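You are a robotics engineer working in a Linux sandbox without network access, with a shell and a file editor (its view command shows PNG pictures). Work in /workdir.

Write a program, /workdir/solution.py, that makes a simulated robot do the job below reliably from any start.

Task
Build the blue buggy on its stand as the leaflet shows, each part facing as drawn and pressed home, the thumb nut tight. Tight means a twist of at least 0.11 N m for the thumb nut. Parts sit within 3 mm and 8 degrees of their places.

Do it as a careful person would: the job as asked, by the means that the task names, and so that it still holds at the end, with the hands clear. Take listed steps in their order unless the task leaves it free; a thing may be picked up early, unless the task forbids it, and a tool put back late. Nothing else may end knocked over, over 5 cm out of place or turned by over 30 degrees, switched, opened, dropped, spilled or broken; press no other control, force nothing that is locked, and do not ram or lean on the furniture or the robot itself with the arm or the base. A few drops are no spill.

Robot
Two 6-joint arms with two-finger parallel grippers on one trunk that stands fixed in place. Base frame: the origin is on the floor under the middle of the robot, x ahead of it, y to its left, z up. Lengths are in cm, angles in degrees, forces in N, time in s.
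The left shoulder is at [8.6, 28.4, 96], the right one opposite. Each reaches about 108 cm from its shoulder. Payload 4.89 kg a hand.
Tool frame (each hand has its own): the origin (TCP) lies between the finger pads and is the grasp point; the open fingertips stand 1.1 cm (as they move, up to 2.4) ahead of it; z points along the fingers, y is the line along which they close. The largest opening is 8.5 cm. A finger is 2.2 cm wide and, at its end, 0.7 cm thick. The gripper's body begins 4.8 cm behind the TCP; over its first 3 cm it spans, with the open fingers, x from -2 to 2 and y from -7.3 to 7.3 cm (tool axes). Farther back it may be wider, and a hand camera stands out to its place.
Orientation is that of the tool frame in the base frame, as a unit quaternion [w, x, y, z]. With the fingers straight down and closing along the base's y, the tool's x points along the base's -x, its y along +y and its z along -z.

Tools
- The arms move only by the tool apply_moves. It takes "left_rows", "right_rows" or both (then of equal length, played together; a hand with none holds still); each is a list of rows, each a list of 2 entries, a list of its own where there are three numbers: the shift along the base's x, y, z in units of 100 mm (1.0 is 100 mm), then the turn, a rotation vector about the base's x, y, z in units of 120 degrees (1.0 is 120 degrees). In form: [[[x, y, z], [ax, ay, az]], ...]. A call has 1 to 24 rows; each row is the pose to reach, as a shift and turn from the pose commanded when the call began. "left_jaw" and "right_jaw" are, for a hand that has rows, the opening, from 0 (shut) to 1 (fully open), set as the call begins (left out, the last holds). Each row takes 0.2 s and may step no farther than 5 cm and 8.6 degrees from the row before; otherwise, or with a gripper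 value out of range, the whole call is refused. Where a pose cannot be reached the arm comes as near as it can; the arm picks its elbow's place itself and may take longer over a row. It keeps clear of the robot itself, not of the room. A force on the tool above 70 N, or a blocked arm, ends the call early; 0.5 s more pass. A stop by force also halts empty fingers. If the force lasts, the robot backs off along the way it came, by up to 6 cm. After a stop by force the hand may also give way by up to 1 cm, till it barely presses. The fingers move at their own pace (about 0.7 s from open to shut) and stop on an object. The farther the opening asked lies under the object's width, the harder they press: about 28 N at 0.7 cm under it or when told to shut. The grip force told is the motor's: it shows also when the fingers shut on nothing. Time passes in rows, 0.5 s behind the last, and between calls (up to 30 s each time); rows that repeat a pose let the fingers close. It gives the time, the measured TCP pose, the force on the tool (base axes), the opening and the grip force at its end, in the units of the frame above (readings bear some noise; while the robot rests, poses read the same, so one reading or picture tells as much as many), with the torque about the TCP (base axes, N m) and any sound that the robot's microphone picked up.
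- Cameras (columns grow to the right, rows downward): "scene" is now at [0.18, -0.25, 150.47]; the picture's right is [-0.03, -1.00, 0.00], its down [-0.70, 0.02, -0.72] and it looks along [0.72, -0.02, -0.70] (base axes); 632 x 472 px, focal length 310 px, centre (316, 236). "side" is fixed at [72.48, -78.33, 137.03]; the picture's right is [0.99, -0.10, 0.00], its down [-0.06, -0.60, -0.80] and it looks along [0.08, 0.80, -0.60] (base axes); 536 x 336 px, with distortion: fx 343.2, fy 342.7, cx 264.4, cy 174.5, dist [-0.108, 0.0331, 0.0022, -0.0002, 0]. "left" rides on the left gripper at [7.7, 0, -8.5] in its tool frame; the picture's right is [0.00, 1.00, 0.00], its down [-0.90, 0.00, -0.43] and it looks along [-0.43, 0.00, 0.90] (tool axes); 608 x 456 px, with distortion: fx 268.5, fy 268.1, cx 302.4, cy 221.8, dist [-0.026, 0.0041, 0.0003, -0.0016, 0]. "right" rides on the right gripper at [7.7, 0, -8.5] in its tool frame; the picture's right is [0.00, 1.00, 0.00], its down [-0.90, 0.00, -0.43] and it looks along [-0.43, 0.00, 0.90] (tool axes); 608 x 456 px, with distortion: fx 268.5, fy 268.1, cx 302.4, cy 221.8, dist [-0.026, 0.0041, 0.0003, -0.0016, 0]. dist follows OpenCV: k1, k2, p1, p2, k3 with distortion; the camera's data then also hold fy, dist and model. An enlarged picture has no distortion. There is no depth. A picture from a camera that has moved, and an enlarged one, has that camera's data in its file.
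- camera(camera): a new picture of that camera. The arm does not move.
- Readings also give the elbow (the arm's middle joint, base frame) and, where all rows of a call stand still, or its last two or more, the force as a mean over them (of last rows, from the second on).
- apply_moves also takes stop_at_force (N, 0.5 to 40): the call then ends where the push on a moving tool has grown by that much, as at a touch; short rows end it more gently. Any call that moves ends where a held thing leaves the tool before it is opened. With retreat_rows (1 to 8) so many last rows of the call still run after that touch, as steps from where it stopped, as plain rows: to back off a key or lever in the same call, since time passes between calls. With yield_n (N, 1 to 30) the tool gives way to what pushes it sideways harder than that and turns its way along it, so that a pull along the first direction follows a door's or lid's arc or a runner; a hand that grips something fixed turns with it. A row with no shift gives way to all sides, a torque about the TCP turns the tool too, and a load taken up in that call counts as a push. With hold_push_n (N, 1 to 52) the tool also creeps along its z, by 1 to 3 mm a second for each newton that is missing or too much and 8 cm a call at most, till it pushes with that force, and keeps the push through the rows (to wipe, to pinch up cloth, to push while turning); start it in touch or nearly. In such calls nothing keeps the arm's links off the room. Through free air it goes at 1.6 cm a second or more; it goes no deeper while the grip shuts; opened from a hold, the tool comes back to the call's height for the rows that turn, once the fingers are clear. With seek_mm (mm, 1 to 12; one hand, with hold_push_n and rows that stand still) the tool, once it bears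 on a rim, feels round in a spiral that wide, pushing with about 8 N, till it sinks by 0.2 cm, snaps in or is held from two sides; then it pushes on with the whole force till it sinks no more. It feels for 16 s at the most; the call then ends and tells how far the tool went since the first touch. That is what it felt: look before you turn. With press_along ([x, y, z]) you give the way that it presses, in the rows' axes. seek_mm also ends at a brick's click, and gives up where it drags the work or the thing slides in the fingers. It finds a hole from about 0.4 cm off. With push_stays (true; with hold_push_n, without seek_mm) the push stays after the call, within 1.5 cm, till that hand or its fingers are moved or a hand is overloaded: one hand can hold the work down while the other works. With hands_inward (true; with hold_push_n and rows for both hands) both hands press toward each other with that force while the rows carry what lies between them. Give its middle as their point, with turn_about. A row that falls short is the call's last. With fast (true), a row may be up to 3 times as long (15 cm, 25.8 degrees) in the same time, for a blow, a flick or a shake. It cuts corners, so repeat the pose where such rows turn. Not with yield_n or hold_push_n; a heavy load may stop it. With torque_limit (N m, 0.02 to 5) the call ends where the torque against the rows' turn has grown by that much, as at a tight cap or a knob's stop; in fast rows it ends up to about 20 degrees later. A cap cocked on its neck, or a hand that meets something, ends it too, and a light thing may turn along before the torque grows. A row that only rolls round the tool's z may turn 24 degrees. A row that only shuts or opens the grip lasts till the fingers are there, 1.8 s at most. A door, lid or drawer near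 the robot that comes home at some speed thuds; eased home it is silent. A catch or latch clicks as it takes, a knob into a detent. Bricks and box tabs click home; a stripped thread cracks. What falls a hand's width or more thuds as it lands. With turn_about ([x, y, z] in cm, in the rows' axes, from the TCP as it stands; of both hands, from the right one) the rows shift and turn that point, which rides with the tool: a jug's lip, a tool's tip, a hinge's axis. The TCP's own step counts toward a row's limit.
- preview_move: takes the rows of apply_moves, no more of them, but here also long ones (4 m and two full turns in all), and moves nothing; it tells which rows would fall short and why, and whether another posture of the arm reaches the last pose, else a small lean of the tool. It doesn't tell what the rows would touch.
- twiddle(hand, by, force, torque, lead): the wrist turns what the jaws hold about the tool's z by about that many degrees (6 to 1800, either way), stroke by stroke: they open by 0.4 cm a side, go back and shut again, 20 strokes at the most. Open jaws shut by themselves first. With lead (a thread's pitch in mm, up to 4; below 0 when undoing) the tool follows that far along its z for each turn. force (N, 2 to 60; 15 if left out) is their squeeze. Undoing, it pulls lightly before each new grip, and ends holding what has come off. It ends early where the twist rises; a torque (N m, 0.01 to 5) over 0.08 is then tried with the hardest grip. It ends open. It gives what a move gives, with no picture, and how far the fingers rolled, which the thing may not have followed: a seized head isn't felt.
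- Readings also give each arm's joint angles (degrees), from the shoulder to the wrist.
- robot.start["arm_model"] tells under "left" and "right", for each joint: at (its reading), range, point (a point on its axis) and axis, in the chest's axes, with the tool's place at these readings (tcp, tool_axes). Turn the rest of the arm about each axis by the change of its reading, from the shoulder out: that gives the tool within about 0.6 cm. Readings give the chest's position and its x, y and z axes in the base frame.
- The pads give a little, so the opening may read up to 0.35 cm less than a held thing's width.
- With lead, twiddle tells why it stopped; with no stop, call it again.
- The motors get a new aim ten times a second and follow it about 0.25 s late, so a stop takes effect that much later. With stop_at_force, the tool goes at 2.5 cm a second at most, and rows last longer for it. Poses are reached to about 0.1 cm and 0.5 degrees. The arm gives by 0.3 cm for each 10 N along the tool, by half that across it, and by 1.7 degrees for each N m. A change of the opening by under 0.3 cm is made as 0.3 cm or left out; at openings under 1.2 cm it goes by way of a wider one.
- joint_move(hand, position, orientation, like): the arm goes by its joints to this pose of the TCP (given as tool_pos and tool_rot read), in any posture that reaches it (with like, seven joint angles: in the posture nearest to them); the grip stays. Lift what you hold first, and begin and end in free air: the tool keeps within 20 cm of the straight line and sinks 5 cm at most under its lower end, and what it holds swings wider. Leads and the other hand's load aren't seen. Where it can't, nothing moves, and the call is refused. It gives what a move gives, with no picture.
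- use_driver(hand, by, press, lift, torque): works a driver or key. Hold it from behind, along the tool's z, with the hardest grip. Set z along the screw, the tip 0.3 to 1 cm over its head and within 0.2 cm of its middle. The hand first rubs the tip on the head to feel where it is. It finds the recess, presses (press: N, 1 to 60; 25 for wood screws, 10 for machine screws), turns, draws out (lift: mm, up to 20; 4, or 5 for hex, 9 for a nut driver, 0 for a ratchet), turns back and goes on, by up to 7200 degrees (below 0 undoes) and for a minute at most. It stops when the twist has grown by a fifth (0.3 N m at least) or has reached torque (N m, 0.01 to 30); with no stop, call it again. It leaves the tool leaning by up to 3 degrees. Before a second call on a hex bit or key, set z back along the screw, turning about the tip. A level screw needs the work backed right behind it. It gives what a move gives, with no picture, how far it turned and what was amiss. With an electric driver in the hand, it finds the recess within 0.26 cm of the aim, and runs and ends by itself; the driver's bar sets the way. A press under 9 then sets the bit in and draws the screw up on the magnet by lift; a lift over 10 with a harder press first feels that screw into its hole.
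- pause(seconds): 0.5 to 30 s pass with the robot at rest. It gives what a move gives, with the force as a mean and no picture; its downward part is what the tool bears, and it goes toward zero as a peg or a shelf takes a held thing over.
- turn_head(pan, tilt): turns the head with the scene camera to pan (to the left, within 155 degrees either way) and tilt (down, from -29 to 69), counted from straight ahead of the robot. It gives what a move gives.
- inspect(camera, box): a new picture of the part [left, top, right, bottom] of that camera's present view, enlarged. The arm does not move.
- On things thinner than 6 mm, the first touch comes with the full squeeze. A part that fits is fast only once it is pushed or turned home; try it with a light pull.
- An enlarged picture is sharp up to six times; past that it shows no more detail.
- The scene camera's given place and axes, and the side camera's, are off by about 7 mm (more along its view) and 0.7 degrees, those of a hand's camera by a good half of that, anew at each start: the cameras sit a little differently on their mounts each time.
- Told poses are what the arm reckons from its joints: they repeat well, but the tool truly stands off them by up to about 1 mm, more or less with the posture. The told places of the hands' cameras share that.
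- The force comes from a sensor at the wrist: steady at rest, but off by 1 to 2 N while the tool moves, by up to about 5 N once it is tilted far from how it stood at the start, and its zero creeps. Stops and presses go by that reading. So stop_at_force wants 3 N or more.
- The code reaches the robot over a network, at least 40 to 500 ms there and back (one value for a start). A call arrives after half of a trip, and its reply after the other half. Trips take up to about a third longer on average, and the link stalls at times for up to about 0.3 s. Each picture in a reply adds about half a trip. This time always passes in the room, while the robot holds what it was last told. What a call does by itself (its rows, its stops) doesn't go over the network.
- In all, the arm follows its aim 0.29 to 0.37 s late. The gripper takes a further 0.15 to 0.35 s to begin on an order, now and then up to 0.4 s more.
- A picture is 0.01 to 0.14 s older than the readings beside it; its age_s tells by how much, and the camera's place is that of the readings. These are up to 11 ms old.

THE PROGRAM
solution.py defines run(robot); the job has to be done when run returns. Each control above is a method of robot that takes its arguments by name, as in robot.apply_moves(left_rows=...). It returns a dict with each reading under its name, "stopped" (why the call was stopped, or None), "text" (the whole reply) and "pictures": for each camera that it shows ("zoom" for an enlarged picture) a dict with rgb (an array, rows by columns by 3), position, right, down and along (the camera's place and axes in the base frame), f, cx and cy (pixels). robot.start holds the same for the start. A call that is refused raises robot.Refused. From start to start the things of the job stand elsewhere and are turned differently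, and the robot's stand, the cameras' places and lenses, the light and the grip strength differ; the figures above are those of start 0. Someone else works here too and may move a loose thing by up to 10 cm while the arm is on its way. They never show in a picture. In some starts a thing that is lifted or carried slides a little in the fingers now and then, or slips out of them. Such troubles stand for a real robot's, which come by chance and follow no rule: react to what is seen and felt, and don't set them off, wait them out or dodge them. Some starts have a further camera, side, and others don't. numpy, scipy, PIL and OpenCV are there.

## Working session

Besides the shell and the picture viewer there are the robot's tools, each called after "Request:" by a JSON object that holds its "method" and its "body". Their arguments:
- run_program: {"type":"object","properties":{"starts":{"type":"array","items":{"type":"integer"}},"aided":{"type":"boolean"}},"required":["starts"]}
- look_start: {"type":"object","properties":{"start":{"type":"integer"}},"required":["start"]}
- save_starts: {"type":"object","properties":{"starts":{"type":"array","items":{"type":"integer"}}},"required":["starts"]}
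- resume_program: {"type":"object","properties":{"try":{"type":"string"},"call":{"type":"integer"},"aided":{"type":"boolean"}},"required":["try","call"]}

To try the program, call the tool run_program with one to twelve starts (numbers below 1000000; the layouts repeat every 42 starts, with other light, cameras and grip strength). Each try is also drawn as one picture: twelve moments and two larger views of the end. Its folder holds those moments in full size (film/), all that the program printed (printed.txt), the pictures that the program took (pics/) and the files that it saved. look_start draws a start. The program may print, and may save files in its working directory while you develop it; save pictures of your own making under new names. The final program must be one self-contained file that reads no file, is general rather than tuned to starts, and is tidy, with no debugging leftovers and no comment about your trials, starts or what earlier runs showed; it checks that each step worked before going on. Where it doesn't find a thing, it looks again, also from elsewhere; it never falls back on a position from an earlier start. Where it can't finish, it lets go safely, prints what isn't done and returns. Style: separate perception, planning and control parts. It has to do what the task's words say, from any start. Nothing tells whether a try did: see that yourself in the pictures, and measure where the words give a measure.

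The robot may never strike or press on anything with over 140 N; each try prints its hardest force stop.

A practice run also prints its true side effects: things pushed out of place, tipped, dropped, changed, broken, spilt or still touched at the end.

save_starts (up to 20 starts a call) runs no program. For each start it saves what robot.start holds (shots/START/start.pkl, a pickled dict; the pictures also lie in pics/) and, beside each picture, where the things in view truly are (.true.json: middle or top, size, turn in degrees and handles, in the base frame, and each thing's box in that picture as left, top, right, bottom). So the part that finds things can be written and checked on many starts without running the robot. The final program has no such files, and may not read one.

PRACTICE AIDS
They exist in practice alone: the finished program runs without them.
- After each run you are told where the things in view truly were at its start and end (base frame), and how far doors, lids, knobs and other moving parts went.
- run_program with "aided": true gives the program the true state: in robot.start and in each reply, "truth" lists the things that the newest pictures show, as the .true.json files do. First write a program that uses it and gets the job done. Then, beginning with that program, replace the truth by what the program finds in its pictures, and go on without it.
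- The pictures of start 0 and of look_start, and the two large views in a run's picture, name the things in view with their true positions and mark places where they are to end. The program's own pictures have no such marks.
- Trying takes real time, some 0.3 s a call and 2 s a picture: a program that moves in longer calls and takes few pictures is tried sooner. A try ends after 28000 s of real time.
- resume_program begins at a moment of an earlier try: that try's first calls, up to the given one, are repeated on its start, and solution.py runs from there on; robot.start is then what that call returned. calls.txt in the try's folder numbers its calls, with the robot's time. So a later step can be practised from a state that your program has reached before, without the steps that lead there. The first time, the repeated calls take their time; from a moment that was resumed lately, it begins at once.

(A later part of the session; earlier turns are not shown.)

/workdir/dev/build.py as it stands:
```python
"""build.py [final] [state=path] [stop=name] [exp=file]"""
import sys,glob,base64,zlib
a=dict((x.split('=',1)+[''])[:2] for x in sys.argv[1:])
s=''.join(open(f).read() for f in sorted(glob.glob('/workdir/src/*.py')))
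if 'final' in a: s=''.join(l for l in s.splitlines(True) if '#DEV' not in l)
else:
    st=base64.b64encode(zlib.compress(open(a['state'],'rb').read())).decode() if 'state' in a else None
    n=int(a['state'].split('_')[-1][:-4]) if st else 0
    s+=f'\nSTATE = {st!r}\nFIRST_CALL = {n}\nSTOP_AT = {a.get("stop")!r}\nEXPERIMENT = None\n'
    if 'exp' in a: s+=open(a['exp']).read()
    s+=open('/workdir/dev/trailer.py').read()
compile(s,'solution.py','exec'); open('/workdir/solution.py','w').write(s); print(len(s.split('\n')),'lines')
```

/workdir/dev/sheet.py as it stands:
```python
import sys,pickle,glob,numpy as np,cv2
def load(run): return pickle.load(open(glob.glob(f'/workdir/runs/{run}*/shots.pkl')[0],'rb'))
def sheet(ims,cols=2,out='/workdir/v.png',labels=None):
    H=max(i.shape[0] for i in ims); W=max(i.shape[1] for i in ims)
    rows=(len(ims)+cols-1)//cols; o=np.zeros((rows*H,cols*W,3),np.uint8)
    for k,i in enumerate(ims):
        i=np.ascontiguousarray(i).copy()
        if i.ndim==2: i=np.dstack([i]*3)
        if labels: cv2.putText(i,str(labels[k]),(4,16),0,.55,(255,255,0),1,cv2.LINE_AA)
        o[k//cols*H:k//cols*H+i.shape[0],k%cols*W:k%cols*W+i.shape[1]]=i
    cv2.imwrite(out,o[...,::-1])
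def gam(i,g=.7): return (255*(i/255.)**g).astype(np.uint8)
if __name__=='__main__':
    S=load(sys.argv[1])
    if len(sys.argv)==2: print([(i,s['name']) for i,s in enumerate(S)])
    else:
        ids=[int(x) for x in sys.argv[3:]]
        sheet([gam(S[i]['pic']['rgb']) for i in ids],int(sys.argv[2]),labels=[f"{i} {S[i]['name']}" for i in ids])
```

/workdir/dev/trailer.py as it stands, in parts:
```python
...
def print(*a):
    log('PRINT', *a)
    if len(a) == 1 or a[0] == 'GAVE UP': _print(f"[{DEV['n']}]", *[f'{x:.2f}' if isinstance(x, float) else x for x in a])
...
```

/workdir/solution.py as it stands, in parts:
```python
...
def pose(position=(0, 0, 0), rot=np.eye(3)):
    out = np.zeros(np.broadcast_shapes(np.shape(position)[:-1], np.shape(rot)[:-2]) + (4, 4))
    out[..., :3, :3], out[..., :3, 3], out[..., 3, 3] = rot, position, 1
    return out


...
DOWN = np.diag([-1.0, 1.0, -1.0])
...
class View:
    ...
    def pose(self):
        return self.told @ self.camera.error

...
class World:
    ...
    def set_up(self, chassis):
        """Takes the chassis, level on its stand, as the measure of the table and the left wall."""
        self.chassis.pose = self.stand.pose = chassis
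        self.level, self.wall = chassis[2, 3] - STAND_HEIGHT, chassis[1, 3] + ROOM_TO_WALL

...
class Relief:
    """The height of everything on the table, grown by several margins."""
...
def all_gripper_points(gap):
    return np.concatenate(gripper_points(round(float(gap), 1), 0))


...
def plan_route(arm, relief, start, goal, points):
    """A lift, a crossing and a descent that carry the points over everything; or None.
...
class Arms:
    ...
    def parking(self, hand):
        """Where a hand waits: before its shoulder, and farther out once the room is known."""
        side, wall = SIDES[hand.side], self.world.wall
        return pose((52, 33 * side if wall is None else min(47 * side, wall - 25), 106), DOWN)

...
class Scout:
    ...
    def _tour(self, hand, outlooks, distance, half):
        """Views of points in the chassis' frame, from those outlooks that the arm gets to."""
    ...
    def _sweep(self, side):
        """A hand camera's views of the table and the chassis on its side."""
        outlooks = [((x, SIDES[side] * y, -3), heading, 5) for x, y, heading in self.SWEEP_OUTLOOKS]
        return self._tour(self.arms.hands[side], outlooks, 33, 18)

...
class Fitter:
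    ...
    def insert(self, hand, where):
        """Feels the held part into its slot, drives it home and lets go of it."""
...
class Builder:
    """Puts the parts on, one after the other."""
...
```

```bash
uptime; cd /workdir; grep "=====" runs/036_start73/log.txt; grep -c "^#" runs/036_start73/log.txt; grep "PRINT" runs/036_start73/log.txt | grep ":" | cut -c1-100 | head; awk '/^#/{n=$1; t=$2; if (t-p>12 && p>0) print n, t-p, $3; p=t}' runs/036_start73/log.txt | head -20; grep -n "^#64[5-9]\|^#65[0-9]\|^#66[01]" runs/036_start73/log.txt | cut -c1-210 | tail -11; ps aux --sort=-%cpu | head -4 | cut -c1-150; python3 dev/build.py final; awk 'length>100' solution.py; grep -n "DEV\|pickle\|admits\|_above" solution.py
```

```text
 03:52:13 up 22:08,  0 users,  load average: 0.04, 0.01, 0.04
===== install receiver from call 428 real 1275
===== install distance sensor from call 566 real 1767
===== install right lamp from call 644 real 2150
===== install left lamp from call 701 real 2423
349
PRINT right lamp: the fingers can't get at it
PRINT In place, but not found to snap home or come tight: right motor, left motor, motor clamp, thum
#411 1010.9 apply_moves
#414 1018.3 apply_moves
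#416 1027.7 apply_moves
#418 1029.3 apply_moves
#423 1038.9 apply_moves
#431 1054.9 apply_moves
#434 1061.3 apply_moves
#438 1072.5 apply_moves
#443 1081.1 apply_moves
#448 1092.6 apply_moves
#451 1097.7 apply_moves
#457 1109.8 apply_moves
#460 1117 apply_moves
#464 1127 apply_moves
#471 1143 apply_moves
#476 1152 apply_moves
#481 1160.5 apply_moves
#487 1172.5 apply_moves
#490 1178.7 apply_moves
#492 1180.3 apply_moves
337:#651 1577.0 apply_moves {'right_rows': 12, 'right_jaw': 0.27} -> [80.07, -14.45, 85.97] F[-1.2, 1.6, 2.5] gap 2.31  
338:#652 1580.2 apply_moves {'right_rows': 12} -> [79.06, -16.12, 84.46] F[-1.2, 1.6, 3.4] gap 2.31  
339:#653 1582.5 apply_moves {'right_rows': 7} -> [78.42, -17.01, 83.6] F[-1.1, 1.6, 4.3] gap 2.31  
340:#654 1584.6 apply_moves {'right_rows': 3, 'stop_at_force': 10} -> [78.43, -17.02, 80.71] F[-1.8, 1.6, 3.8] gap 2.31  
341:#655 1587.2 apply_moves {'right_rows': 9, 'stop_at_force': 5} -> [78.49, -17.02, 77.14] F[-1.6, 0.9, 4.0] gap 2.31  
342:#656 1592.1 apply_moves {'right_rows': 20, 'stop_at_force': 4} -> [78.24, -11.99, 77.15] F[-1.3, 1.2, 3.8] gap 2.31  
343:#657 1593.6 apply_moves {'right_rows': 1, 'right_jaw': 0.0} -> [78.24, -11.99, 77.14] F[-1.2, 0.8, 3.7] gap 1.73  
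344:#658 1598.7 apply_moves {'right_rows': 21, 'stop_at_force': 6} -> [78.49, -16.92, 77.28] F[-1.8, 1.4, 3.7] gap 1.73  
345:#659 1600.1 apply_moves {'right_rows': 1, 'right_jaw': 0.3} -> [78.49, -16.93, 77.29] F[-1.9, 1.5, 3.8] gap 2.52  
346:#660 1601.2 apply_moves {'right_rows': 1} -> [78.48, -16.94, 77.19] F[-1.7, 1.4, 4.2] gap 2.52  
347:#661 1603.1 apply_moves {'right_rows': 5} -> [78.45, -16.95, 80.66] F[-1.6, 1.4, 3.4] gap 2.52  
USER       PID %CPU %MEM    VSZ   RSS TTY      STAT START   TIME COMMAND
root         1  0.5  0.3  69080 15564 ?        S<Ll Dec26   6:43 /process_api --firecracker-init --addr 0.0.0.0:2024 --max-ws-buffer-size 32768 --bloc
root     15274  0.2  0.0      0     0 ?        I    02:46   0:08 [kdamond.0]
3046 lines
```

```bash
cd /workdir; cp solution.py dev/final_037.py; cp -r src dev/src_037; cat > /tmp/t.py <<'E'
import sys,pickle; sys.dont_write_bytecode=True; sys.path.insert(0,'/workdir')
from solution import *
for n,y in ((24223,-5),(23111,5)):
    s=pickle.load(open(f'/workdir/shots/{n}/start.pkl','rb'))
    class R: start=s
    b=Builder(R()); w=b.world; w.set_up(pose((78.3 if y<0 else 83.3,y,78.72))); w.edge=62 if y<0 else 67
    for h in b.arms.hands.values():
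        h.aim=h.pose=b.arms.parking(h)
        def follow(path,gap=None,h=h,**k):
            if path: h.aim=h.pose=path[-1]
        h.follow=follow; h.look=lambda *a:1; h.set_gap=lambda g:None
    for h in b.arms.hands.values():
        print(n,h.side,len(b.scout._tour(h,[(-X,*a) for a in b.scout.CALIBRATION_OUTLOOKS],28,11)),len(b.scout._sweep(h.side)))
    far=pose((300,0,100),DOWN); print(plan_route(h.arm,Relief(w),far,far,all_gripper_points(2)))
E
timeout 60 python3 /tmp/t.py
```

```text
24223 right 4 4
24223 left 4 4
None
23111 right 4 4
23111 left 4 4
None
```

Request:
{"method": "run_program", "body": {"starts": [42031,43061,44102,45155,46209,47263,48317,49370,50424,51478,52535,53588]}}

```text
start 42031: the program ran to its end; ended at 1499 s after 628 calls; force stops 0; side effects: none; picture: runs/037_start42031/film.png
truly, at the start (base frame, cm): gear motor middle [84.0, 20.6, 75.7], turned -180.0 degrees; gear motor middle [83.6, -31.4, 75.7], turned 5.0 degrees; motor clamp middle [69.2, 16.8, 75.8], turned -85.0 degrees; buggy wheel middle [85.1, 10.3, 77.4], turned 10.0 degrees; head lamp middle [82.3, 25.6, 74.8], turned 82.0 degrees; buggy wheel middle [83.0, -21.0, 77.4], turned 8.0 degrees; head lamp middle [78.1, -26.0, 75.3], turned 123.0 degrees; thumb nut middle [69.2, -24.1, 75.3], turned -136.0 degrees; orange battery pack middle [72.8, -17.1, 75.5], turned 169.0 degrees; kit controller middle [76.4, 19.1, 76.2], turned -85.0 degrees; driver shield middle [94.5, -26.6, 75.1], turned -104.0 degrees; distance sensor middle [82.7, 5.3, 75.3], turned 83.0 degrees; plug-in receiver middle [79.5, -40.2, 74.7], turned -84.0 degrees; power parts card middle [76.3, -26.0, 74.8], turned -86.0 degrees; buggy chassis middle [78.3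, -5.0, 79.8], turned -90.0 degrees; build stand middle [79.0, -5.0, 76.5], turned -90.0 degrees
truly, at the end (base frame, cm): gear motor middle [81.2, -0.6, 79.8], turned 100.0 degrees; gear motor middle [81.2, -9.4, 79.8], turned 80.0 degrees; motor clamp middle [82.2, -5.0, 81.3], turned -90.0 degrees; buggy wheel middle [83.3, 1.2, 79.8], turned -180.0 degrees; head lamp middle [69.8, -1.3, 80.3], turned -90.0 degrees; buggy wheel middle [83.3, -11.2, 79.8], turned 0.0 degrees; head lamp middle [69.8, -8.9, 80.3], turned -90.0 degrees; thumb nut middle [82.2, -5.0, 82.5], turned -68.0 degrees; orange battery pack middle [86.6, -5.0, 80.1], turned -90.0 degrees; kit controller middle [74.6, -5.0, 80.0], turned -90.0 degrees; driver shield middle [74.6, -5.1, 81.0], turned -89.0 degrees; distance sensor middle [69.4, -5.1, 80.4], turned -89.0 degrees; plug-in receiver middle [78.8, -5.1, 80.4], turned -89.0 degrees; power parts card middle [76.3, -26.0, 74.8], turned -86.0 degrees
The buggy is built.

start 43061: the program ran to its end; ended at 1561 s after 674 calls; force stops 0; side effects: none; picture: runs/037_start43061/film.png
truly, at the start (base frame, cm): gear motor middle [88.3, 31.3, 75.7], turned 169.0 degrees; gear motor middle [90.9, -20.9, 75.7], turned 2.0 degrees; motor clamp middle [73.1, 30.5, 75.8], turned -96.0 degrees; buggy wheel middle [87.4, 21.0, 77.4], turned -1.0 degrees; head lamp middle [73.7, 19.3, 75.3], turned 60.0 degrees; buggy wheel middle [91.0, -10.5, 77.4], turned 4.0 degrees; head lamp middle [73.9, -3.0, 74.7], turned 86.0 degrees; thumb nut middle [94.4, -14.4, 75.3], turned 96.0 degrees; orange battery pack middle [93.9, -4.6, 75.5], turned 168.0 degrees; kit controller middle [80.6, 31.3, 76.2], turned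 -96.0 degrees; driver shield middle [73.9, -26.4, 75.1], turned 82.0 degrees; distance sensor middle [87.7, 26.0, 75.3], turned -152.0 degrees; plug-in receiver middle [92.3, -27.0, 74.7], turned -171.0 degrees; chassis parts card middle [80.9, 26.2, 75.1], turned -96.0 degrees; buggy chassis middle [83.3, 5.0, 79.8], turned -90.0 degrees
truly, at the end (base frame, cm): gear motor middle [86.2, 9.4, 79.8], turned 101.0 degrees; gear motor middle [86.2, 0.6, 79.8], turned 80.0 degrees; motor clamp middle [87.2, 5.0, 81.3], turned -89.0 degrees; buggy wheel middle [88.3, 11.2, 79.8], turned -180.0 degrees; head lamp middle [74.7, 8.8, 80.3], turned -89.0 degrees; buggy wheel middle [88.3, -1.2, 79.8], turned 0.0 degrees; head lamp middle [74.7, 1.2, 80.3], turned -90.0 degrees; thumb nut middle [87.2, 5.0, 82.5], turned 127.0 degrees; orange battery pack middle [91.6, 5.0, 80.1], turned -90.0 degrees; kit controller middle [79.6, 5.1, 80.0], turned -90.0 degrees; driver shield middle [79.6, 5.0, 81.0], turned -90.0 degrees; distance sensor middle [74.3, 5.0, 80.4], turned -90.0 degrees; plug-in receiver middle [83.8, 5.0, 80.4], turned -90.0 degrees
left lamp: the fingers shut on something of another width
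left lamp: the fingers shut on something of another width
left lamp: the fingers shut on something of another width
The buggy is built.

start 44102: the program ran to its end; ended at 1395 s after 608 calls; force stops 0; side effects: none; picture: runs/037_start44102/film.png
truly, at the start (base frame, cm): gear motor middle [89.2, 30.3, 75.7], turned 176.0 degrees; gear motor middle [90.9, -20.9, 75.7], turned 5.0 degrees; motor clamp middle [74.2, 27.6, 75.8], turned -89.0 degrees; buggy wheel middle [89.6, 19.9, 77.4], turned 6.0 degrees; head lamp middle [77.9, 17.3, 75.3], turned 92.0 degrees; buggy wheel middle [91.0, -10.5, 77.4], turned 4.0 degrees; head lamp middle [83.5, -8.0, 75.3], turned 33.0 degrees; thumb nut middle [79.4, -9.4, 75.3], turned 101.0 degrees; orange battery pack middle [96.7, -15.5, 75.4], turned -139.0 degrees; kit controller middle [81.6, 29.3, 76.2], turned -89.0 degrees; driver shield middle [82.7, -31.0, 75.1], turned 18.0 degrees; distance sensor middle [87.6, 23.6, 75.3], turned 165.0 degrees; plug-in receiver middle [75.1, -31.4, 74.7], turned 126.0 degrees; power parts card middle [84.0, -15.0, 74.8], turned -90.0 degrees; chassis parts card middle [82.5, 24.2, 75.1], turned -89.0 degrees; buggy chassis middle [83.3, 5.0, 79.8], turned -90.0 degrees
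truly, at the end (base frame, cm): gear motor middle [86.2, 9.3, 79.8], turned 101.0 degrees; gear motor middle [86.2, 0.5, 79.8], turned 80.0 degrees; motor clamp middle [87.2, 4.9, 81.3], turned -90.0 degrees; buggy wheel middle [88.3, 11.2, 79.8], turned -180.0 degrees; head lamp middle [74.8, 8.8, 80.3], turned -90.0 degrees; buggy wheel middle [88.3, -1.3, 79.8], turned 0.0 degrees; head lamp middle [74.8, 1.1, 80.3], turned -90.0 degrees; thumb nut middle [87.2, 4.9, 82.5], turned 22.0 degrees; orange battery pack middle [91.6, 4.9, 80.1], turned -90.0 degrees; kit controller middle [79.6, 5.0, 80.0], turned -90.0 degrees; driver shield middle [79.6, 5.0, 81.0], turned -90.0 degrees; distance sensor middle [74.4, 5.0, 80.4], turned -90.0 degrees; plug-in receiver middle [83.8, 4.9, 80.4], turned -92.0 degrees
distance sensor: it doesn't show where it was
The buggy is built.

start 45155: the program ran to its end; ended at 1488 s after 646 calls; force stops 0; side effects: none; picture: runs/037_start45155/film.png
truly, at the start (base frame, cm): gear motor middle [90.7, 24.5, 75.7], turned 167.0 degrees; gear motor middle [90.9, -25.9, 75.7], turned 2.0 degrees; motor clamp middle [75.5, 24.2, 75.8], turned -98.0 degrees; buggy wheel middle [89.4, 14.2, 77.4], turned -3.0 degrees; head lamp middle [93.8, 18.6, 75.3], turned -36.0 degrees; buggy wheel middle [91.0, -15.5, 77.4], turned 4.0 degrees; head lamp middle [80.9, -15.6, 75.3], turned 19.0 degrees; thumb nut middle [87.7, -19.5, 75.3], turned -98.0 degrees; orange battery pack middle [78.9, -9.1, 75.4], turned -167.0 degrees; kit controller middle [83.0, 24.8, 76.2], turned -98.0 degrees; driver shield middle [77.3, -32.8, 75.1], turned -53.0 degrees; distance sensor middle [82.5, 15.6, 75.5], turned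 87.0 degrees; plug-in receiver middle [86.7, -33.8, 74.7], turned 105.0 degrees; chassis parts card middle [83.1, 19.6, 75.1], turned -98.0 degrees; buggy chassis middle [83.3, 0.0, 79.8], turned -90.0 degrees
truly, at the end (base frame, cm): gear motor middle [86.3, 4.4, 79.8], turned 100.0 degrees; gear motor middle [86.3, -4.4, 79.8], turned 80.0 degrees; motor clamp middle [87.2, 0.0, 81.3], turned -90.0 degrees; buggy wheel middle [88.4, 6.2, 79.8], turned 180.0 degrees; head lamp middle [74.8, 3.8, 80.3], turned -90.0 degrees; buggy wheel middle [88.4, -6.2, 79.8], turned 0.0 degrees; head lamp middle [74.8, -3.8, 80.3], turned -90.0 degrees; thumb nut middle [87.3, 0.0, 82.5], turned -126.0 degrees; orange battery pack middle [91.7, 0.0, 80.1], turned -91.0 degrees; kit controller middle [79.7, 0.1, 80.0], turned -90.0 degrees; driver shield middle [79.7, 0.0, 81.0], turned -90.0 degrees; distance sensor middle [74.4, 0.0, 80.4], turned -89.0 degrees; plug-in receiver middle [83.9, 0.0, 80.4], turned -90.0 degrees
receiver: it doesn't show where it was
The buggy is built.

start 46209: the program ran to its end; ended at 1419 s after 643 calls; force stops 0; side effects: none; picture: runs/037_start46209/film.png
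truly, at the start (base frame, cm): gear motor middle [88.0, 35.3, 75.7], turned 165.0 degrees; gear motor middle [85.9, -15.9, 75.7], turned 1.0 degrees; motor clamp middle [72.8, 35.5, 75.8], turned -100.0 degrees; buggy wheel middle [86.4, 25.0, 77.4], turned -5.0 degrees; head lamp middle [90.4, 39.9, 75.0], turned -53.0 degrees; buggy wheel middle [86.0, -5.5, 77.4], turned 4.0 degrees; head lamp middle [91.7, -9.8, 74.9], turned 14.0 degrees; thumb nut middle [72.1, -1.2, 75.3], turned 91.0 degrees; orange battery pack middle [80.8, -0.5, 75.5], turned 32.0 degrees; kit controller middle [80.3, 35.8, 76.2], turned -100.0 degrees; driver shield middle [89.4, -22.1, 75.3], turned 172.0 degrees; distance sensor middle [77.9, 28.6, 75.7], turned -176.0 degrees; plug-in receiver middle [69.0, -23.7, 74.7], turned -177.0 degrees; chassis parts card middle [80.2, 30.6, 75.1], turned -100.0 degrees; buggy chassis middle [78.3, 10.0, 79.8], turned -90.0 degrees; build stand middle [79.0, 10.0, 76.5], turned -90.0 degrees
truly, at the end (base frame, cm): gear motor middle [81.3, 14.3, 79.8], turned 100.0 degrees; gear motor middle [81.3, 5.5, 79.8], turned 80.0 degrees; motor clamp middle [82.3, 9.9, 81.3], turned -90.0 degrees; buggy wheel middle [83.4, 16.1, 79.8], turned 180.0 degrees; head lamp middle [69.8, 13.7, 80.3], turned -90.0 degrees; buggy wheel middle [83.4, 3.7, 79.8], turned 0.0 degrees; head lamp middle [69.8, 6.1, 80.3], turned -90.0 degrees; thumb nut middle [82.3, 9.9, 82.5], turned -3.0 degrees; orange battery pack middle [86.7, 9.9, 80.1], turned -90.0 degrees; kit controller middle [74.7, 10.0, 80.0], turned -90.0 degrees; driver shield middle [74.7, 9.9, 81.0], turned -91.0 degrees; distance sensor middle [69.4, 9.9, 80.4], turned -90.0 degrees;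 plug-in receiver middle [78.9, 9.9, 80.4], turned -90.0 degrees
battery pack: it has slipped out of the fingers
left lamp: it doesn't show in the fingers
The buggy is built.

start 47263: the program ran to its end; ended at 1376 s after 633 calls; force stops 0; side effects: none; picture: runs/037_start47263/film.png
truly, at the start (base frame, cm): gear motor middle [89.2, 30.7, 75.7], turned 180.0 degrees; gear motor middle [90.9, -20.9, 75.7], turned 3.0 degrees; motor clamp middle [74.4, 27.0, 75.8], turned -85.0 degrees; buggy wheel middle [90.3, 20.4, 77.4], turned 10.0 degrees; head lamp middle [95.8, 17.3, 74.9], turned -160.0 degrees; buggy wheel middle [91.0, -10.5, 77.4], turned 4.0 degrees; head lamp middle [75.9, -15.7, 75.3], turned -69.0 degrees; thumb nut middle [82.6, -16.2, 75.3], turned -82.0 degrees; orange battery pack middle [78.7, -4.3, 75.4], turned 3.0 degrees; kit controller middle [81.6, 29.2, 76.2], turned -85.0 degrees; driver shield middle [100.7, -18.1, 75.1], turned -51.0 degrees; distance sensor middle [83.6, 23.1, 75.3], turned -162.0 degrees; plug-in receiver middle [84.1, -26.8, 74.7], turned -69.0 degrees; chassis parts card middle [82.9, 24.2, 75.1], turned -85.0 degrees; buggy chassis middle [83.3, 5.0, 79.8], turned -90.0 degrees; build stand middle [84.0, 5.0, 76.5], turned -90.0 degrees
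truly, at the end (base frame, cm): gear motor middle [86.3, 9.4, 79.8], turned 100.0 degrees; gear motor middle [86.3, 0.6, 79.8], turned 79.0 degrees; motor clamp middle [87.3, 5.0, 81.3], turned -90.0 degrees; buggy wheel middle [88.4, 11.2, 79.8], turned 179.0 degrees; head lamp middle [74.8, 8.9, 80.3], turned -90.0 degrees; buggy wheel middle [88.3, -1.2, 79.8], turned 0.0 degrees; head lamp middle [74.8, 1.3, 80.3], turned -90.0 degrees; thumb nut middle [87.3, 5.0, 82.5], turned -54.0 degrees; orange battery pack middle [91.7, 5.0, 80.1], turned -90.0 degrees; kit controller middle [79.7, 5.2, 80.0], turned -90.0 degrees; driver shield middle [79.6, 5.1, 81.0], turned -91.0 degrees; distance sensor middle [74.4, 5.1, 80.4], turned -90.0 degrees; plug-in receiver middle [83.9, 5.0, 80.4], turned -89.0 degrees
driver shield: it doesn't show where it was
The buggy is built.

start 48317: the program ran to its end; ended at 1472 s after 586 calls; force stops 0; side effects: none; picture: runs/037_start48317/film.png
truly, at the start (base frame, cm): gear motor middle [84.4, 36.8, 75.7], turned -179.0 degrees; gear motor middle [85.9, -15.9, 75.7], turned 4.0 degrees; motor clamp middle [69.7, 33.0, 75.8], turned -84.0 degrees; buggy wheel middle [85.6, 26.5, 77.4], turned 10.0 degrees; head lamp middle [71.5, 40.5, 74.7], turned 6.0 degrees; buggy wheel middle [86.0, -5.5, 77.4], turned 4.0 degrees; head lamp middle [83.1, -11.0, 75.3], turned -96.0 degrees; thumb nut middle [66.0, 0.4, 74.7], turned 173.0 degrees; orange battery pack middle [76.5, -8.3, 75.5], turned -90.0 degrees; kit controller middle [76.9, 35.3, 76.2], turned -84.0 degrees; driver shield middle [95.1, -19.4, 75.1], turned -156.0 degrees; distance sensor middle [79.1, 22.8, 75.3], turned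 -142.0 degrees; plug-in receiver middle [73.2, -14.7, 75.3], turned -136.0 degrees; power parts card middle [79.0, -10.0, 74.8], turned -90.0 degrees; buggy chassis middle [78.3, 10.0, 79.8], turned -90.0 degrees; build stand middle [79.0, 10.0, 76.5], turned -90.0 degrees
truly, at the end (base frame, cm): gear motor middle [81.2, 14.3, 79.8], turned -92.0 degrees; gear motor middle [81.2, 5.6, 79.8], turned 81.0 degrees; motor clamp middle [82.2, 10.0, 81.3], turned -90.0 degrees; buggy wheel middle [83.3, 16.2, 79.8], turned -180.0 degrees; head lamp middle [69.8, 13.8, 80.3], turned -90.0 degrees; buggy wheel middle [83.3, 3.7, 79.8], turned 0.0 degrees; head lamp middle [69.7, 6.2, 80.3], turned -90.0 degrees; thumb nut middle [82.2, 9.9, 82.4], turned -22.0 degrees; orange battery pack middle [86.6, 9.9, 80.1], turned -90.0 degrees; kit controller middle [74.6, 10.1, 80.0], turned -90.0 degrees; driver shield middle [74.6, 10.0, 81.0], turned -90.0 degrees; distance sensor middle [69.3, 10.0, 80.4], turned -89.0 degrees; plug-in receiver middle [78.8, 10.0, 80.4], turned -90.0 degrees; chassis parts card middle [78.2, 30.2, 75.1], turned -84.0 degrees
The buggy is built.

start 49370: the program ran to its end; ended at 1466 s after 612 calls; force stops 0; side effects: none; picture: runs/037_start49370/film.png
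truly, at the start (base frame, cm): gear motor middle [86.3, 19.8, 75.7], turned 177.0 degrees; gear motor middle [85.9, -30.9, 75.7], turned 2.0 degrees; motor clamp middle [71.3, 16.9, 75.8], turned -88.0 degrees; buggy wheel middle [86.8, 9.5, 77.4], turned 7.0 degrees; head lamp middle [66.7, 4.8, 74.7], turned -72.0 degrees; buggy wheel middle [86.0, -20.5, 77.4], turned 4.0 degrees; head lamp middle [77.9, -13.7, 74.7], turned 155.0 degrees; thumb nut middle [67.8, -24.0, 75.3], turned 138.0 degrees; orange battery pack middle [68.3, -17.6, 75.5], turned 85.0 degrees; kit controller middle [78.6, 18.8, 76.2], turned -88.0 degrees; driver shield middle [77.5, -37.7, 75.1], turned -117.0 degrees; distance sensor middle [78.5, 9.2, 76.6], turned -88.0 degrees; plug-in receiver middle [67.0, -37.5, 74.7], turned -130.0 degrees; power parts card middle [79.0, -25.0, 74.8], turned -90.0 degrees; buggy chassis middle [78.3, -5.0, 79.8], turned -90.0 degrees; build stand middle [79.0, -5.0, 76.5], turned -90.0 degrees
truly, at the end (base frame, cm): gear motor middle [81.3, -0.6, 79.8], turned 100.0 degrees; gear motor middle [81.3, -9.4, 79.8], turned 80.0 degrees; motor clamp middle [82.3, -5.0, 81.3], turned -90.0 degrees; buggy wheel middle [83.4, 1.2, 79.8], turned 2.0 degrees; head lamp middle [69.8, -1.2, 80.3], turned -90.0 degrees; buggy wheel middle [83.4, -11.2, 79.8], turned 0.0 degrees; head lamp middle [69.8, -8.8, 80.3], turned -90.0 degrees; thumb nut middle [82.3, -5.0, 82.5], turned 138.0 degrees; orange battery pack middle [86.7, -5.0, 80.1], turned -90.0 degrees; kit controller middle [74.7, -4.9, 80.0], turned -90.0 degrees; driver shield middle [74.7, -5.0, 81.0], turned -89.0 degrees; distance sensor middle [69.4, -5.0, 80.4], turned -90.0 degrees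; plug-in receiver middle [78.9, -5.0, 80.4], turned -91.0 degrees
The buggy is built.

start 50424: the program ran to its end; ended at 1476 s after 629 calls; force stops 0; side effects: none; picture: runs/037_start50424/film.png
truly, at the start (base frame, cm): gear motor middle [87.1, 26.4, 75.7], turned 172.0 degrees; gear motor middle [85.9, -25.9, 75.7], turned 4.0 degrees; motor clamp middle [72.0, 24.7, 75.8], turned -93.0 degrees; buggy wheel middle [86.8, 16.1, 77.4], turned 2.0 degrees; head lamp middle [71.9, 10.2, 74.7], turned 142.0 degrees; buggy wheel middle [86.0, -15.5, 77.4], turned 4.0 degrees; head lamp middle [86.4, -21.1, 75.3], turned 123.0 degrees; thumb nut middle [73.9, -13.0, 75.3], turned -62.0 degrees; orange battery pack middle [66.5, -14.7, 75.4], turned 128.0 degrees; kit controller middle [79.4, 26.0, 76.2], turned -93.0 degrees; driver shield middle [77.5, -31.1, 75.3], turned -2.0 degrees; distance sensor middle [76.4, 18.1, 75.4], turned 68.0 degrees; plug-in receiver middle [72.8, -23.5, 75.3], turned 16.0 degrees; power parts card middle [79.0, -20.0, 74.8], turned -90.0 degrees; buggy chassis middle [78.3, 0.0, 79.8], turned -90.0 degrees; chassis parts card middle [80.0, 20.9, 75.1], turned -93.0 degrees
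truly, at the end (base frame, cm): gear motor middle [81.1, 4.4, 79.8], turned 101.0 degrees; gear motor middle [81.1, -4.4, 79.8], turned 79.0 degrees; motor clamp middle [82.1, 0.0, 81.3], turned -90.0 degrees; buggy wheel middle [83.2, 6.2, 79.8], turned 4.0 degrees; head lamp middle [69.7, 3.8, 80.3], turned -89.0 degrees; buggy wheel middle [83.2, -6.2, 79.8], turned 170.0 degrees; head lamp middle [69.7, -3.8, 80.3], turned -91.0 degrees; thumb nut middle [82.2, 0.0, 82.5], turned -162.0 degrees; orange battery pack middle [86.6, 0.0, 80.1], turned -90.0 degrees; kit controller middle [74.6, 0.1, 80.0], turned -90.0 degrees; driver shield middle [74.6, 0.0, 81.0], turned -91.0 degrees; distance sensor middle [69.3, 0.0, 80.4], turned -90.0 degrees; plug-in receiver middle [78.8, 0.0, 80.4], turned -90.0 degrees
distance sensor: the left arm fell short (stopped in row 9 (left hand): the held thing left the tool; the commanded pose is now the measured one)
The buggy is built.

start 51478: the program ran to its end; ended at 1360 s after 630 calls; force stops 0; side effects: none; picture: runs/037_start51478/film.png
truly, at the start (base frame, cm): gear motor middle [90.9, 20.9, 75.7], turned 175.0 degrees; gear motor middle [90.9, -30.9, 75.7], turned 5.0 degrees; motor clamp middle [75.8, 18.5, 75.8], turned -90.0 degrees; buggy wheel middle [91.0, 10.5, 77.4], turned 5.0 degrees; head lamp middle [76.0, 3.8, 74.9], turned -50.0 degrees; buggy wheel middle [91.0, -20.5, 77.4], turned 5.0 degrees; head lamp middle [87.6, -25.3, 75.3], turned 154.0 degrees; thumb nut middle [76.5, -22.0, 75.3], turned -53.0 degrees; orange battery pack middle [96.8, -13.7, 74.9], turned 174.0 degrees; kit controller middle [83.2, 20.1, 76.2], turned -90.0 degrees; driver shield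 middle [74.2, -37.1, 75.1], turned -93.0 degrees; distance sensor middle [91.3, 4.7, 75.3], turned 176.0 degrees; plug-in receiver middle [91.2, -36.2, 75.0], turned -102.0 degrees; chassis parts card middle [84.0, 15.0, 75.1], turned -90.0 degrees; power parts card middle [84.0, -25.0, 74.8], turned -90.0 degrees; buggy chassis middle [83.3, -5.0, 79.8], turned -90.0 degrees
truly, at the end (base frame, cm): gear motor middle [86.3, -0.7, 79.8], turned 101.0 degrees; gear motor middle [86.3, -9.4, 79.8], turned 80.0 degrees; motor clamp middle [87.2, -5.1, 81.3], turned -90.0 degrees; buggy wheel middle [88.3, 1.2, 79.8], turned -180.0 degrees; head lamp middle [74.8, -1.2, 80.3], turned -90.0 degrees; buggy wheel middle [88.4, -11.3, 79.8], turned 0.0 degrees; head lamp middle [74.8, -8.8, 80.3], turned -89.0 degrees; thumb nut middle [87.3, -5.1, 82.5], turned 165.0 degrees; orange battery pack middle [91.7, -5.1, 80.1], turned -90.0 degrees; kit controller middle [79.7, -4.9, 80.0], turned -90.0 degrees; driver shield middle [79.7, -5.0, 81.0], turned -90.0 degrees; distance sensor middle [74.4, -5.1, 80.4], turned -89.0 degrees; plug-in receiver middle [83.9, -5.1, 80.4], turned -91.0 degrees
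The buggy is built.

start 52535: the program ran to its end; ended at 1464 s after 681 calls; force stops 0; side effects: none; picture: runs/037_start52535/film.png
truly, at the start (base frame, cm): gear motor middle [86.8, 20.8, 75.7], turned 168.0 degrees; gear motor middle [85.9, -30.9, 75.7], turned 1.0 degrees; motor clamp middle [71.6, 20.2, 75.8], turned -97.0 degrees; buggy wheel middle [85.7, 10.5, 77.4], turned -2.0 degrees; head lamp middle [88.8, 25.6, 74.8], turned 103.0 degrees; buggy wheel middle [86.0, -20.5, 77.4], turned 4.0 degrees; head lamp middle [81.5, -16.0, 75.3], turned -115.0 degrees; thumb nut middle [72.7, -19.3, 75.3], turned -100.0 degrees; orange battery pack middle [78.0, -15.8, 75.5], turned -98.0 degrees; kit controller middle [79.1, 20.9, 76.2], turned -97.0 degrees; driver shield middle [68.4, -39.7, 75.1], turned 78.0 degrees; distance sensor middle [75.6, 13.9, 75.4], turned 82.0 degrees; plug-in receiver middle [74.3, -30.2, 75.3], turned -146.0 degrees; chassis parts card middle [79.3, 15.8, 75.1], turned -97.0 degrees
truly, at the end (base frame, cm): gear motor middle [81.2, -0.6, 79.8], turned 101.0 degrees; gear motor middle [81.3, -9.4, 79.8], turned 80.0 degrees; motor clamp middle [82.3, -5.0, 81.3], turned -90.0 degrees; buggy wheel middle [83.3, 1.2, 79.8], turned -179.0 degrees; head lamp middle [69.8, -1.3, 80.3], turned -90.0 degrees; buggy wheel middle [83.4, -11.2, 79.8], turned 160.0 degrees; head lamp middle [69.9, -8.9, 80.3], turned -89.0 degrees; thumb nut middle [82.3, -5.0, 82.5], turned 170.0 degrees; orange battery pack middle [86.7, -4.9, 80.1], turned -90.0 degrees; kit controller middle [74.7, -4.9, 80.0], turned -90.0 degrees; driver shield middle [74.7, -5.0, 81.0], turned -89.0 degrees; distance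 sensor middle [69.4, -5.1, 80.4], turned -88.0 degrees; plug-in receiver middle [78.9, -5.0, 80.4], turned -89.0 degrees
left lamp: it has shifted in the fingers
left lamp: it has shifted in the fingers
The buggy is built.

start 53588: the program ran to its end; ended at 1447 s after 620 calls; force stops 0; side effects: none; picture: runs/037_start53588/film.png
truly, at the start (base frame, cm): gear motor middle [86.1, 22.0, 75.7], turned 172.0 degrees; gear motor middle [85.7, -31.4, 75.7], turned 1.0 degrees; motor clamp middle [70.9, 20.1, 75.8], turned -92.0 degrees; buggy wheel middle [85.8, 11.6, 77.4], turned 3.0 degrees; head lamp middle [65.7, 28.3, 74.7], turned 120.0 degrees; buggy wheel middle [85.7, -21.0, 77.4], turned 4.0 degrees; head lamp middle [75.0, -25.4, 75.3], turned 15.0 degrees; thumb nut middle [69.3, -22.8, 75.3], turned 25.0 degrees; orange battery pack middle [85.4, -16.0, 75.5], turned -166.0 degrees; kit controller middle [78.4, 21.4, 76.2], turned -92.0 degrees; driver shield middle [74.0, -40.4, 75.1], turned 121.0 degrees; distance sensor middle [84.8, 17.6, 75.3], turned 3.0 degrees; plug-in receiver middle [71.6, -29.0, 75.3], turned -38.0 degrees; chassis parts card middle [79.0, 16.3, 75.1], turned -92.0 degrees; buggy chassis middle [78.3, -5.0, 79.8], turned -90.0 degrees; power parts card middle [78.8, -25.5, 74.8], turned -90.0 degrees
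truly, at the end (base frame, cm): gear motor middle [81.3, -0.7, 79.8], turned 100.0 degrees; gear motor middle [81.3, -9.4, 79.8], turned 80.0 degrees; motor clamp middle [82.3, -5.1, 81.3], turned -90.0 degrees; buggy wheel middle [83.4, 1.1, 79.8], turned 2.0 degrees; head lamp middle [69.9, -1.3, 80.3], turned -90.0 degrees; buggy wheel middle [83.4, -11.3, 79.8], turned 0.0 degrees; head lamp middle [69.9, -8.9, 80.3], turned -90.0 degrees; thumb nut middle [82.3, -5.1, 82.5], turned -135.0 degrees; orange battery pack middle [86.7, -5.1, 80.1], turned -90.0 degrees; kit controller middle [74.7, -5.0, 80.0], turned -90.0 degrees; driver shield middle [74.7, -5.1, 81.0], turned -90.0 degrees; distance sensor middle [69.5, -5.1, 80.4], turned -90.0 degrees; plug-in receiver middle [78.9, -5.1, 80.4], turned -90.0 degrees
The buggy is built.
```

```bash
cd /workdir; cmp solution.py runs/037_start53588/solution.py && echo "solution.py is the tested file"; cat > dev/fin.py <<'E'
import sys,glob,os; sys.path.insert(0,'/workdir/dev')
from sheet import *
import cv2, numpy as np, shutil
from PIL import Image
runs=sorted(glob.glob('/workdir/runs/037_start*'))
for half,name in ((runs[:6],'v1.png'),(runs[6:],'v2.png')):
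    ims=[];labels=[]
    for d in half:
        fs=sorted(glob.glob(d+'/pics/*_zoom.png'),key=lambda f:int(os.path.basename(f).split('_')[0]))[-14:]
        for i in (0,1,2,3,4,6,8,10):
            ims.append(cv2.resize(gam(np.array(Image.open(fs[i]).convert('RGB'))),(232,174),interpolation=cv2.INTER_AREA)); labels.append(d[-5:] if i==0 else '')
    sheet(ims,8,labels=labels); shutil.copy('/workdir/v.png','/workdir/'+name)
E
python3 dev/fin.py
```

```text
solution.py is the tested file
```

View /workdir/v1.png

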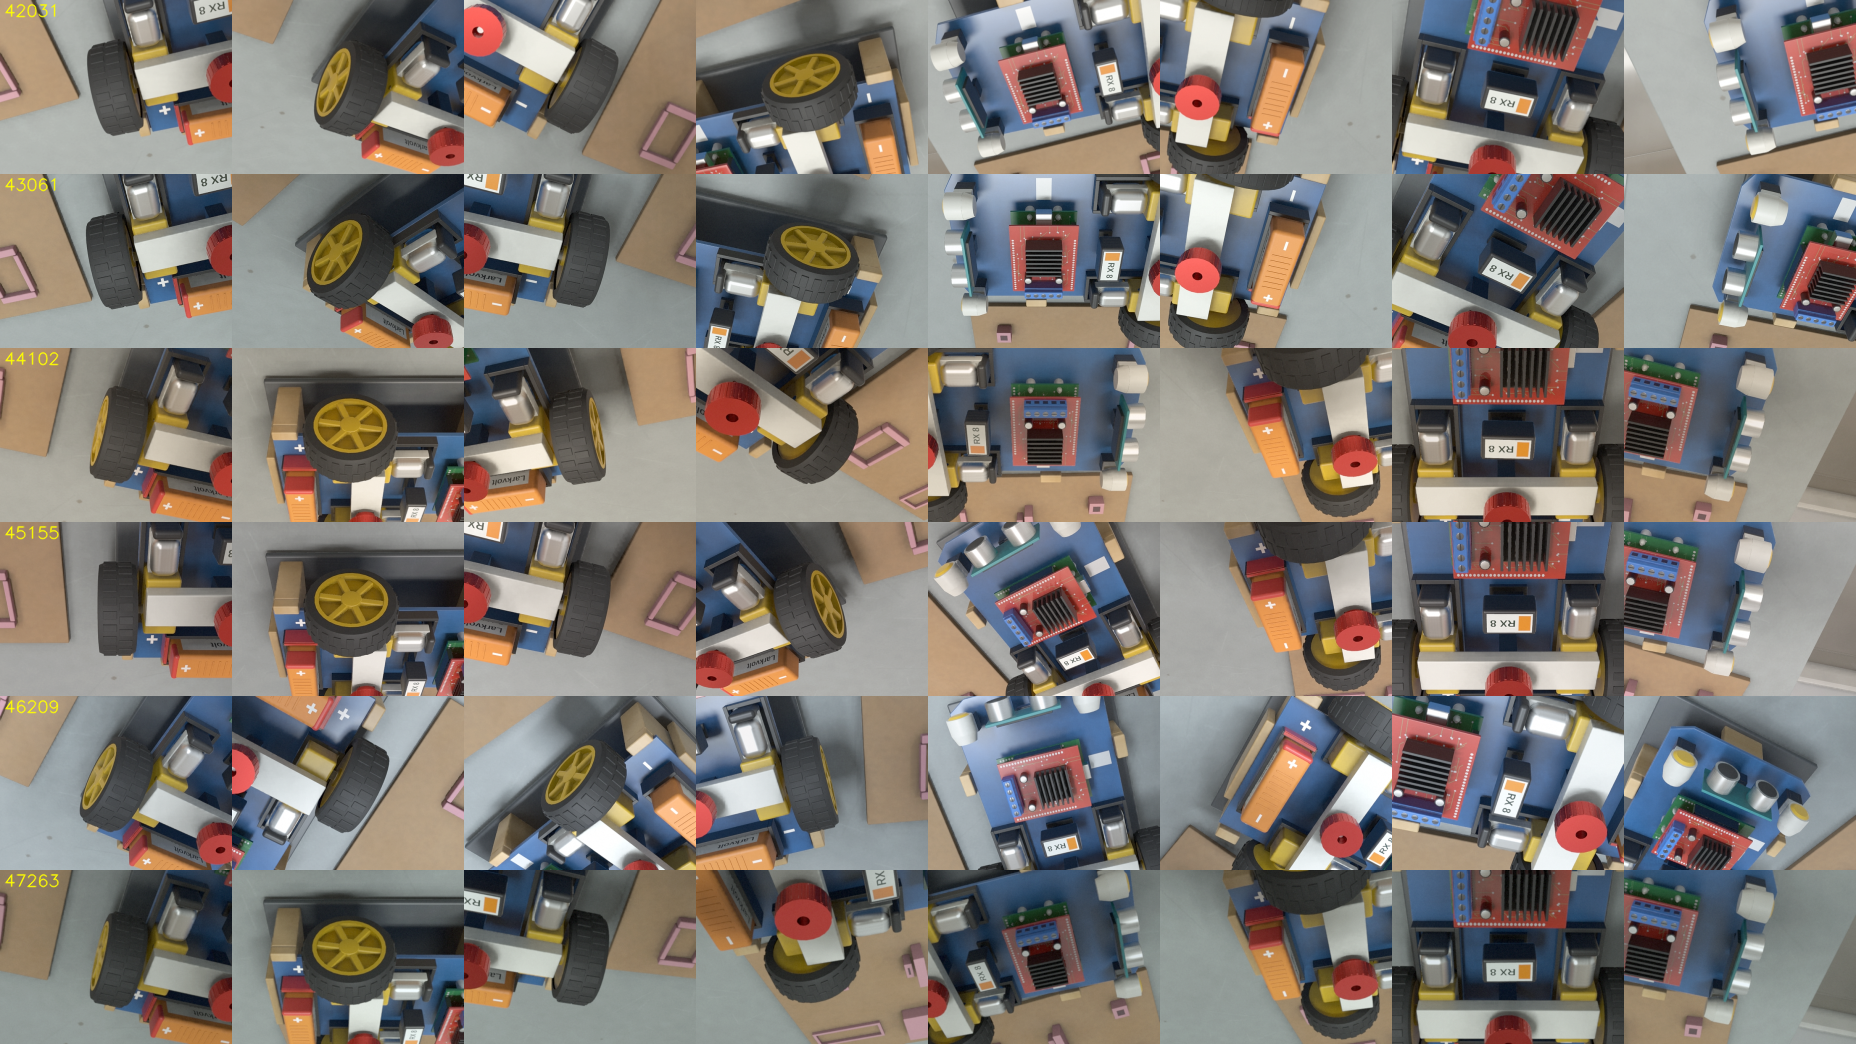

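View /workdir/v2.png

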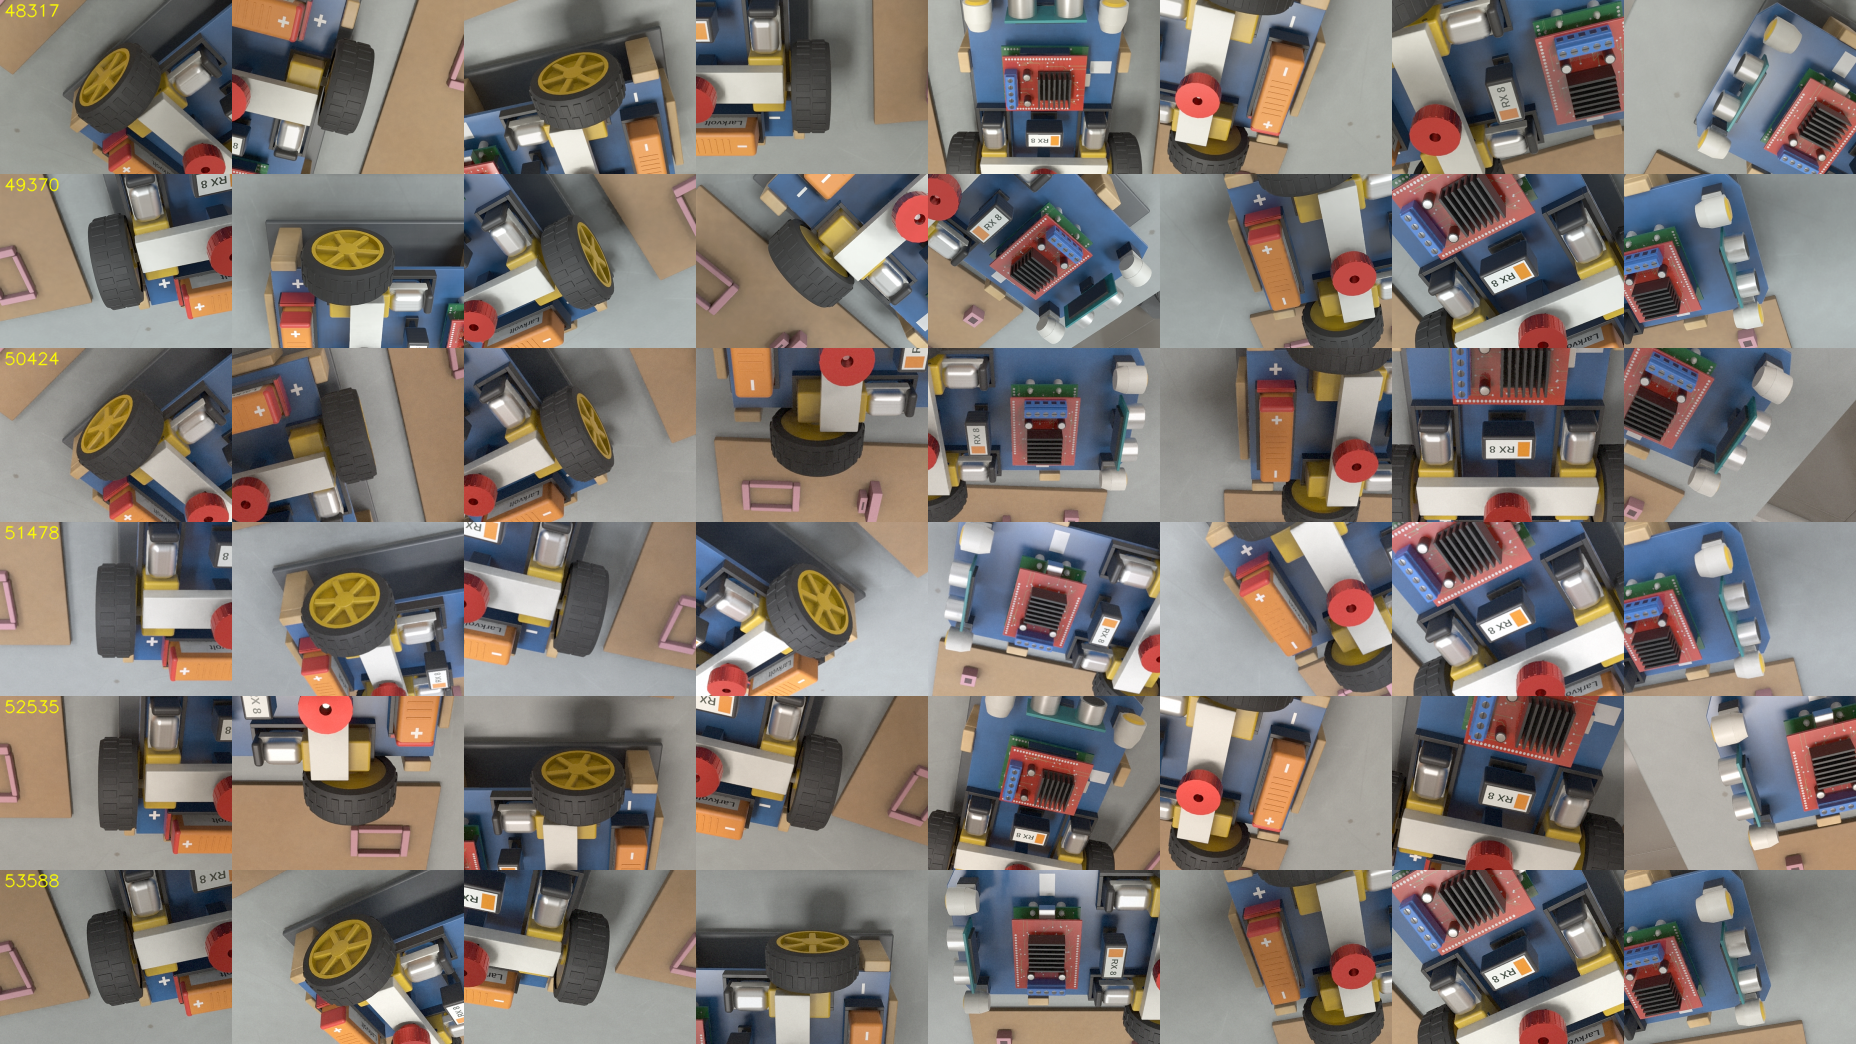

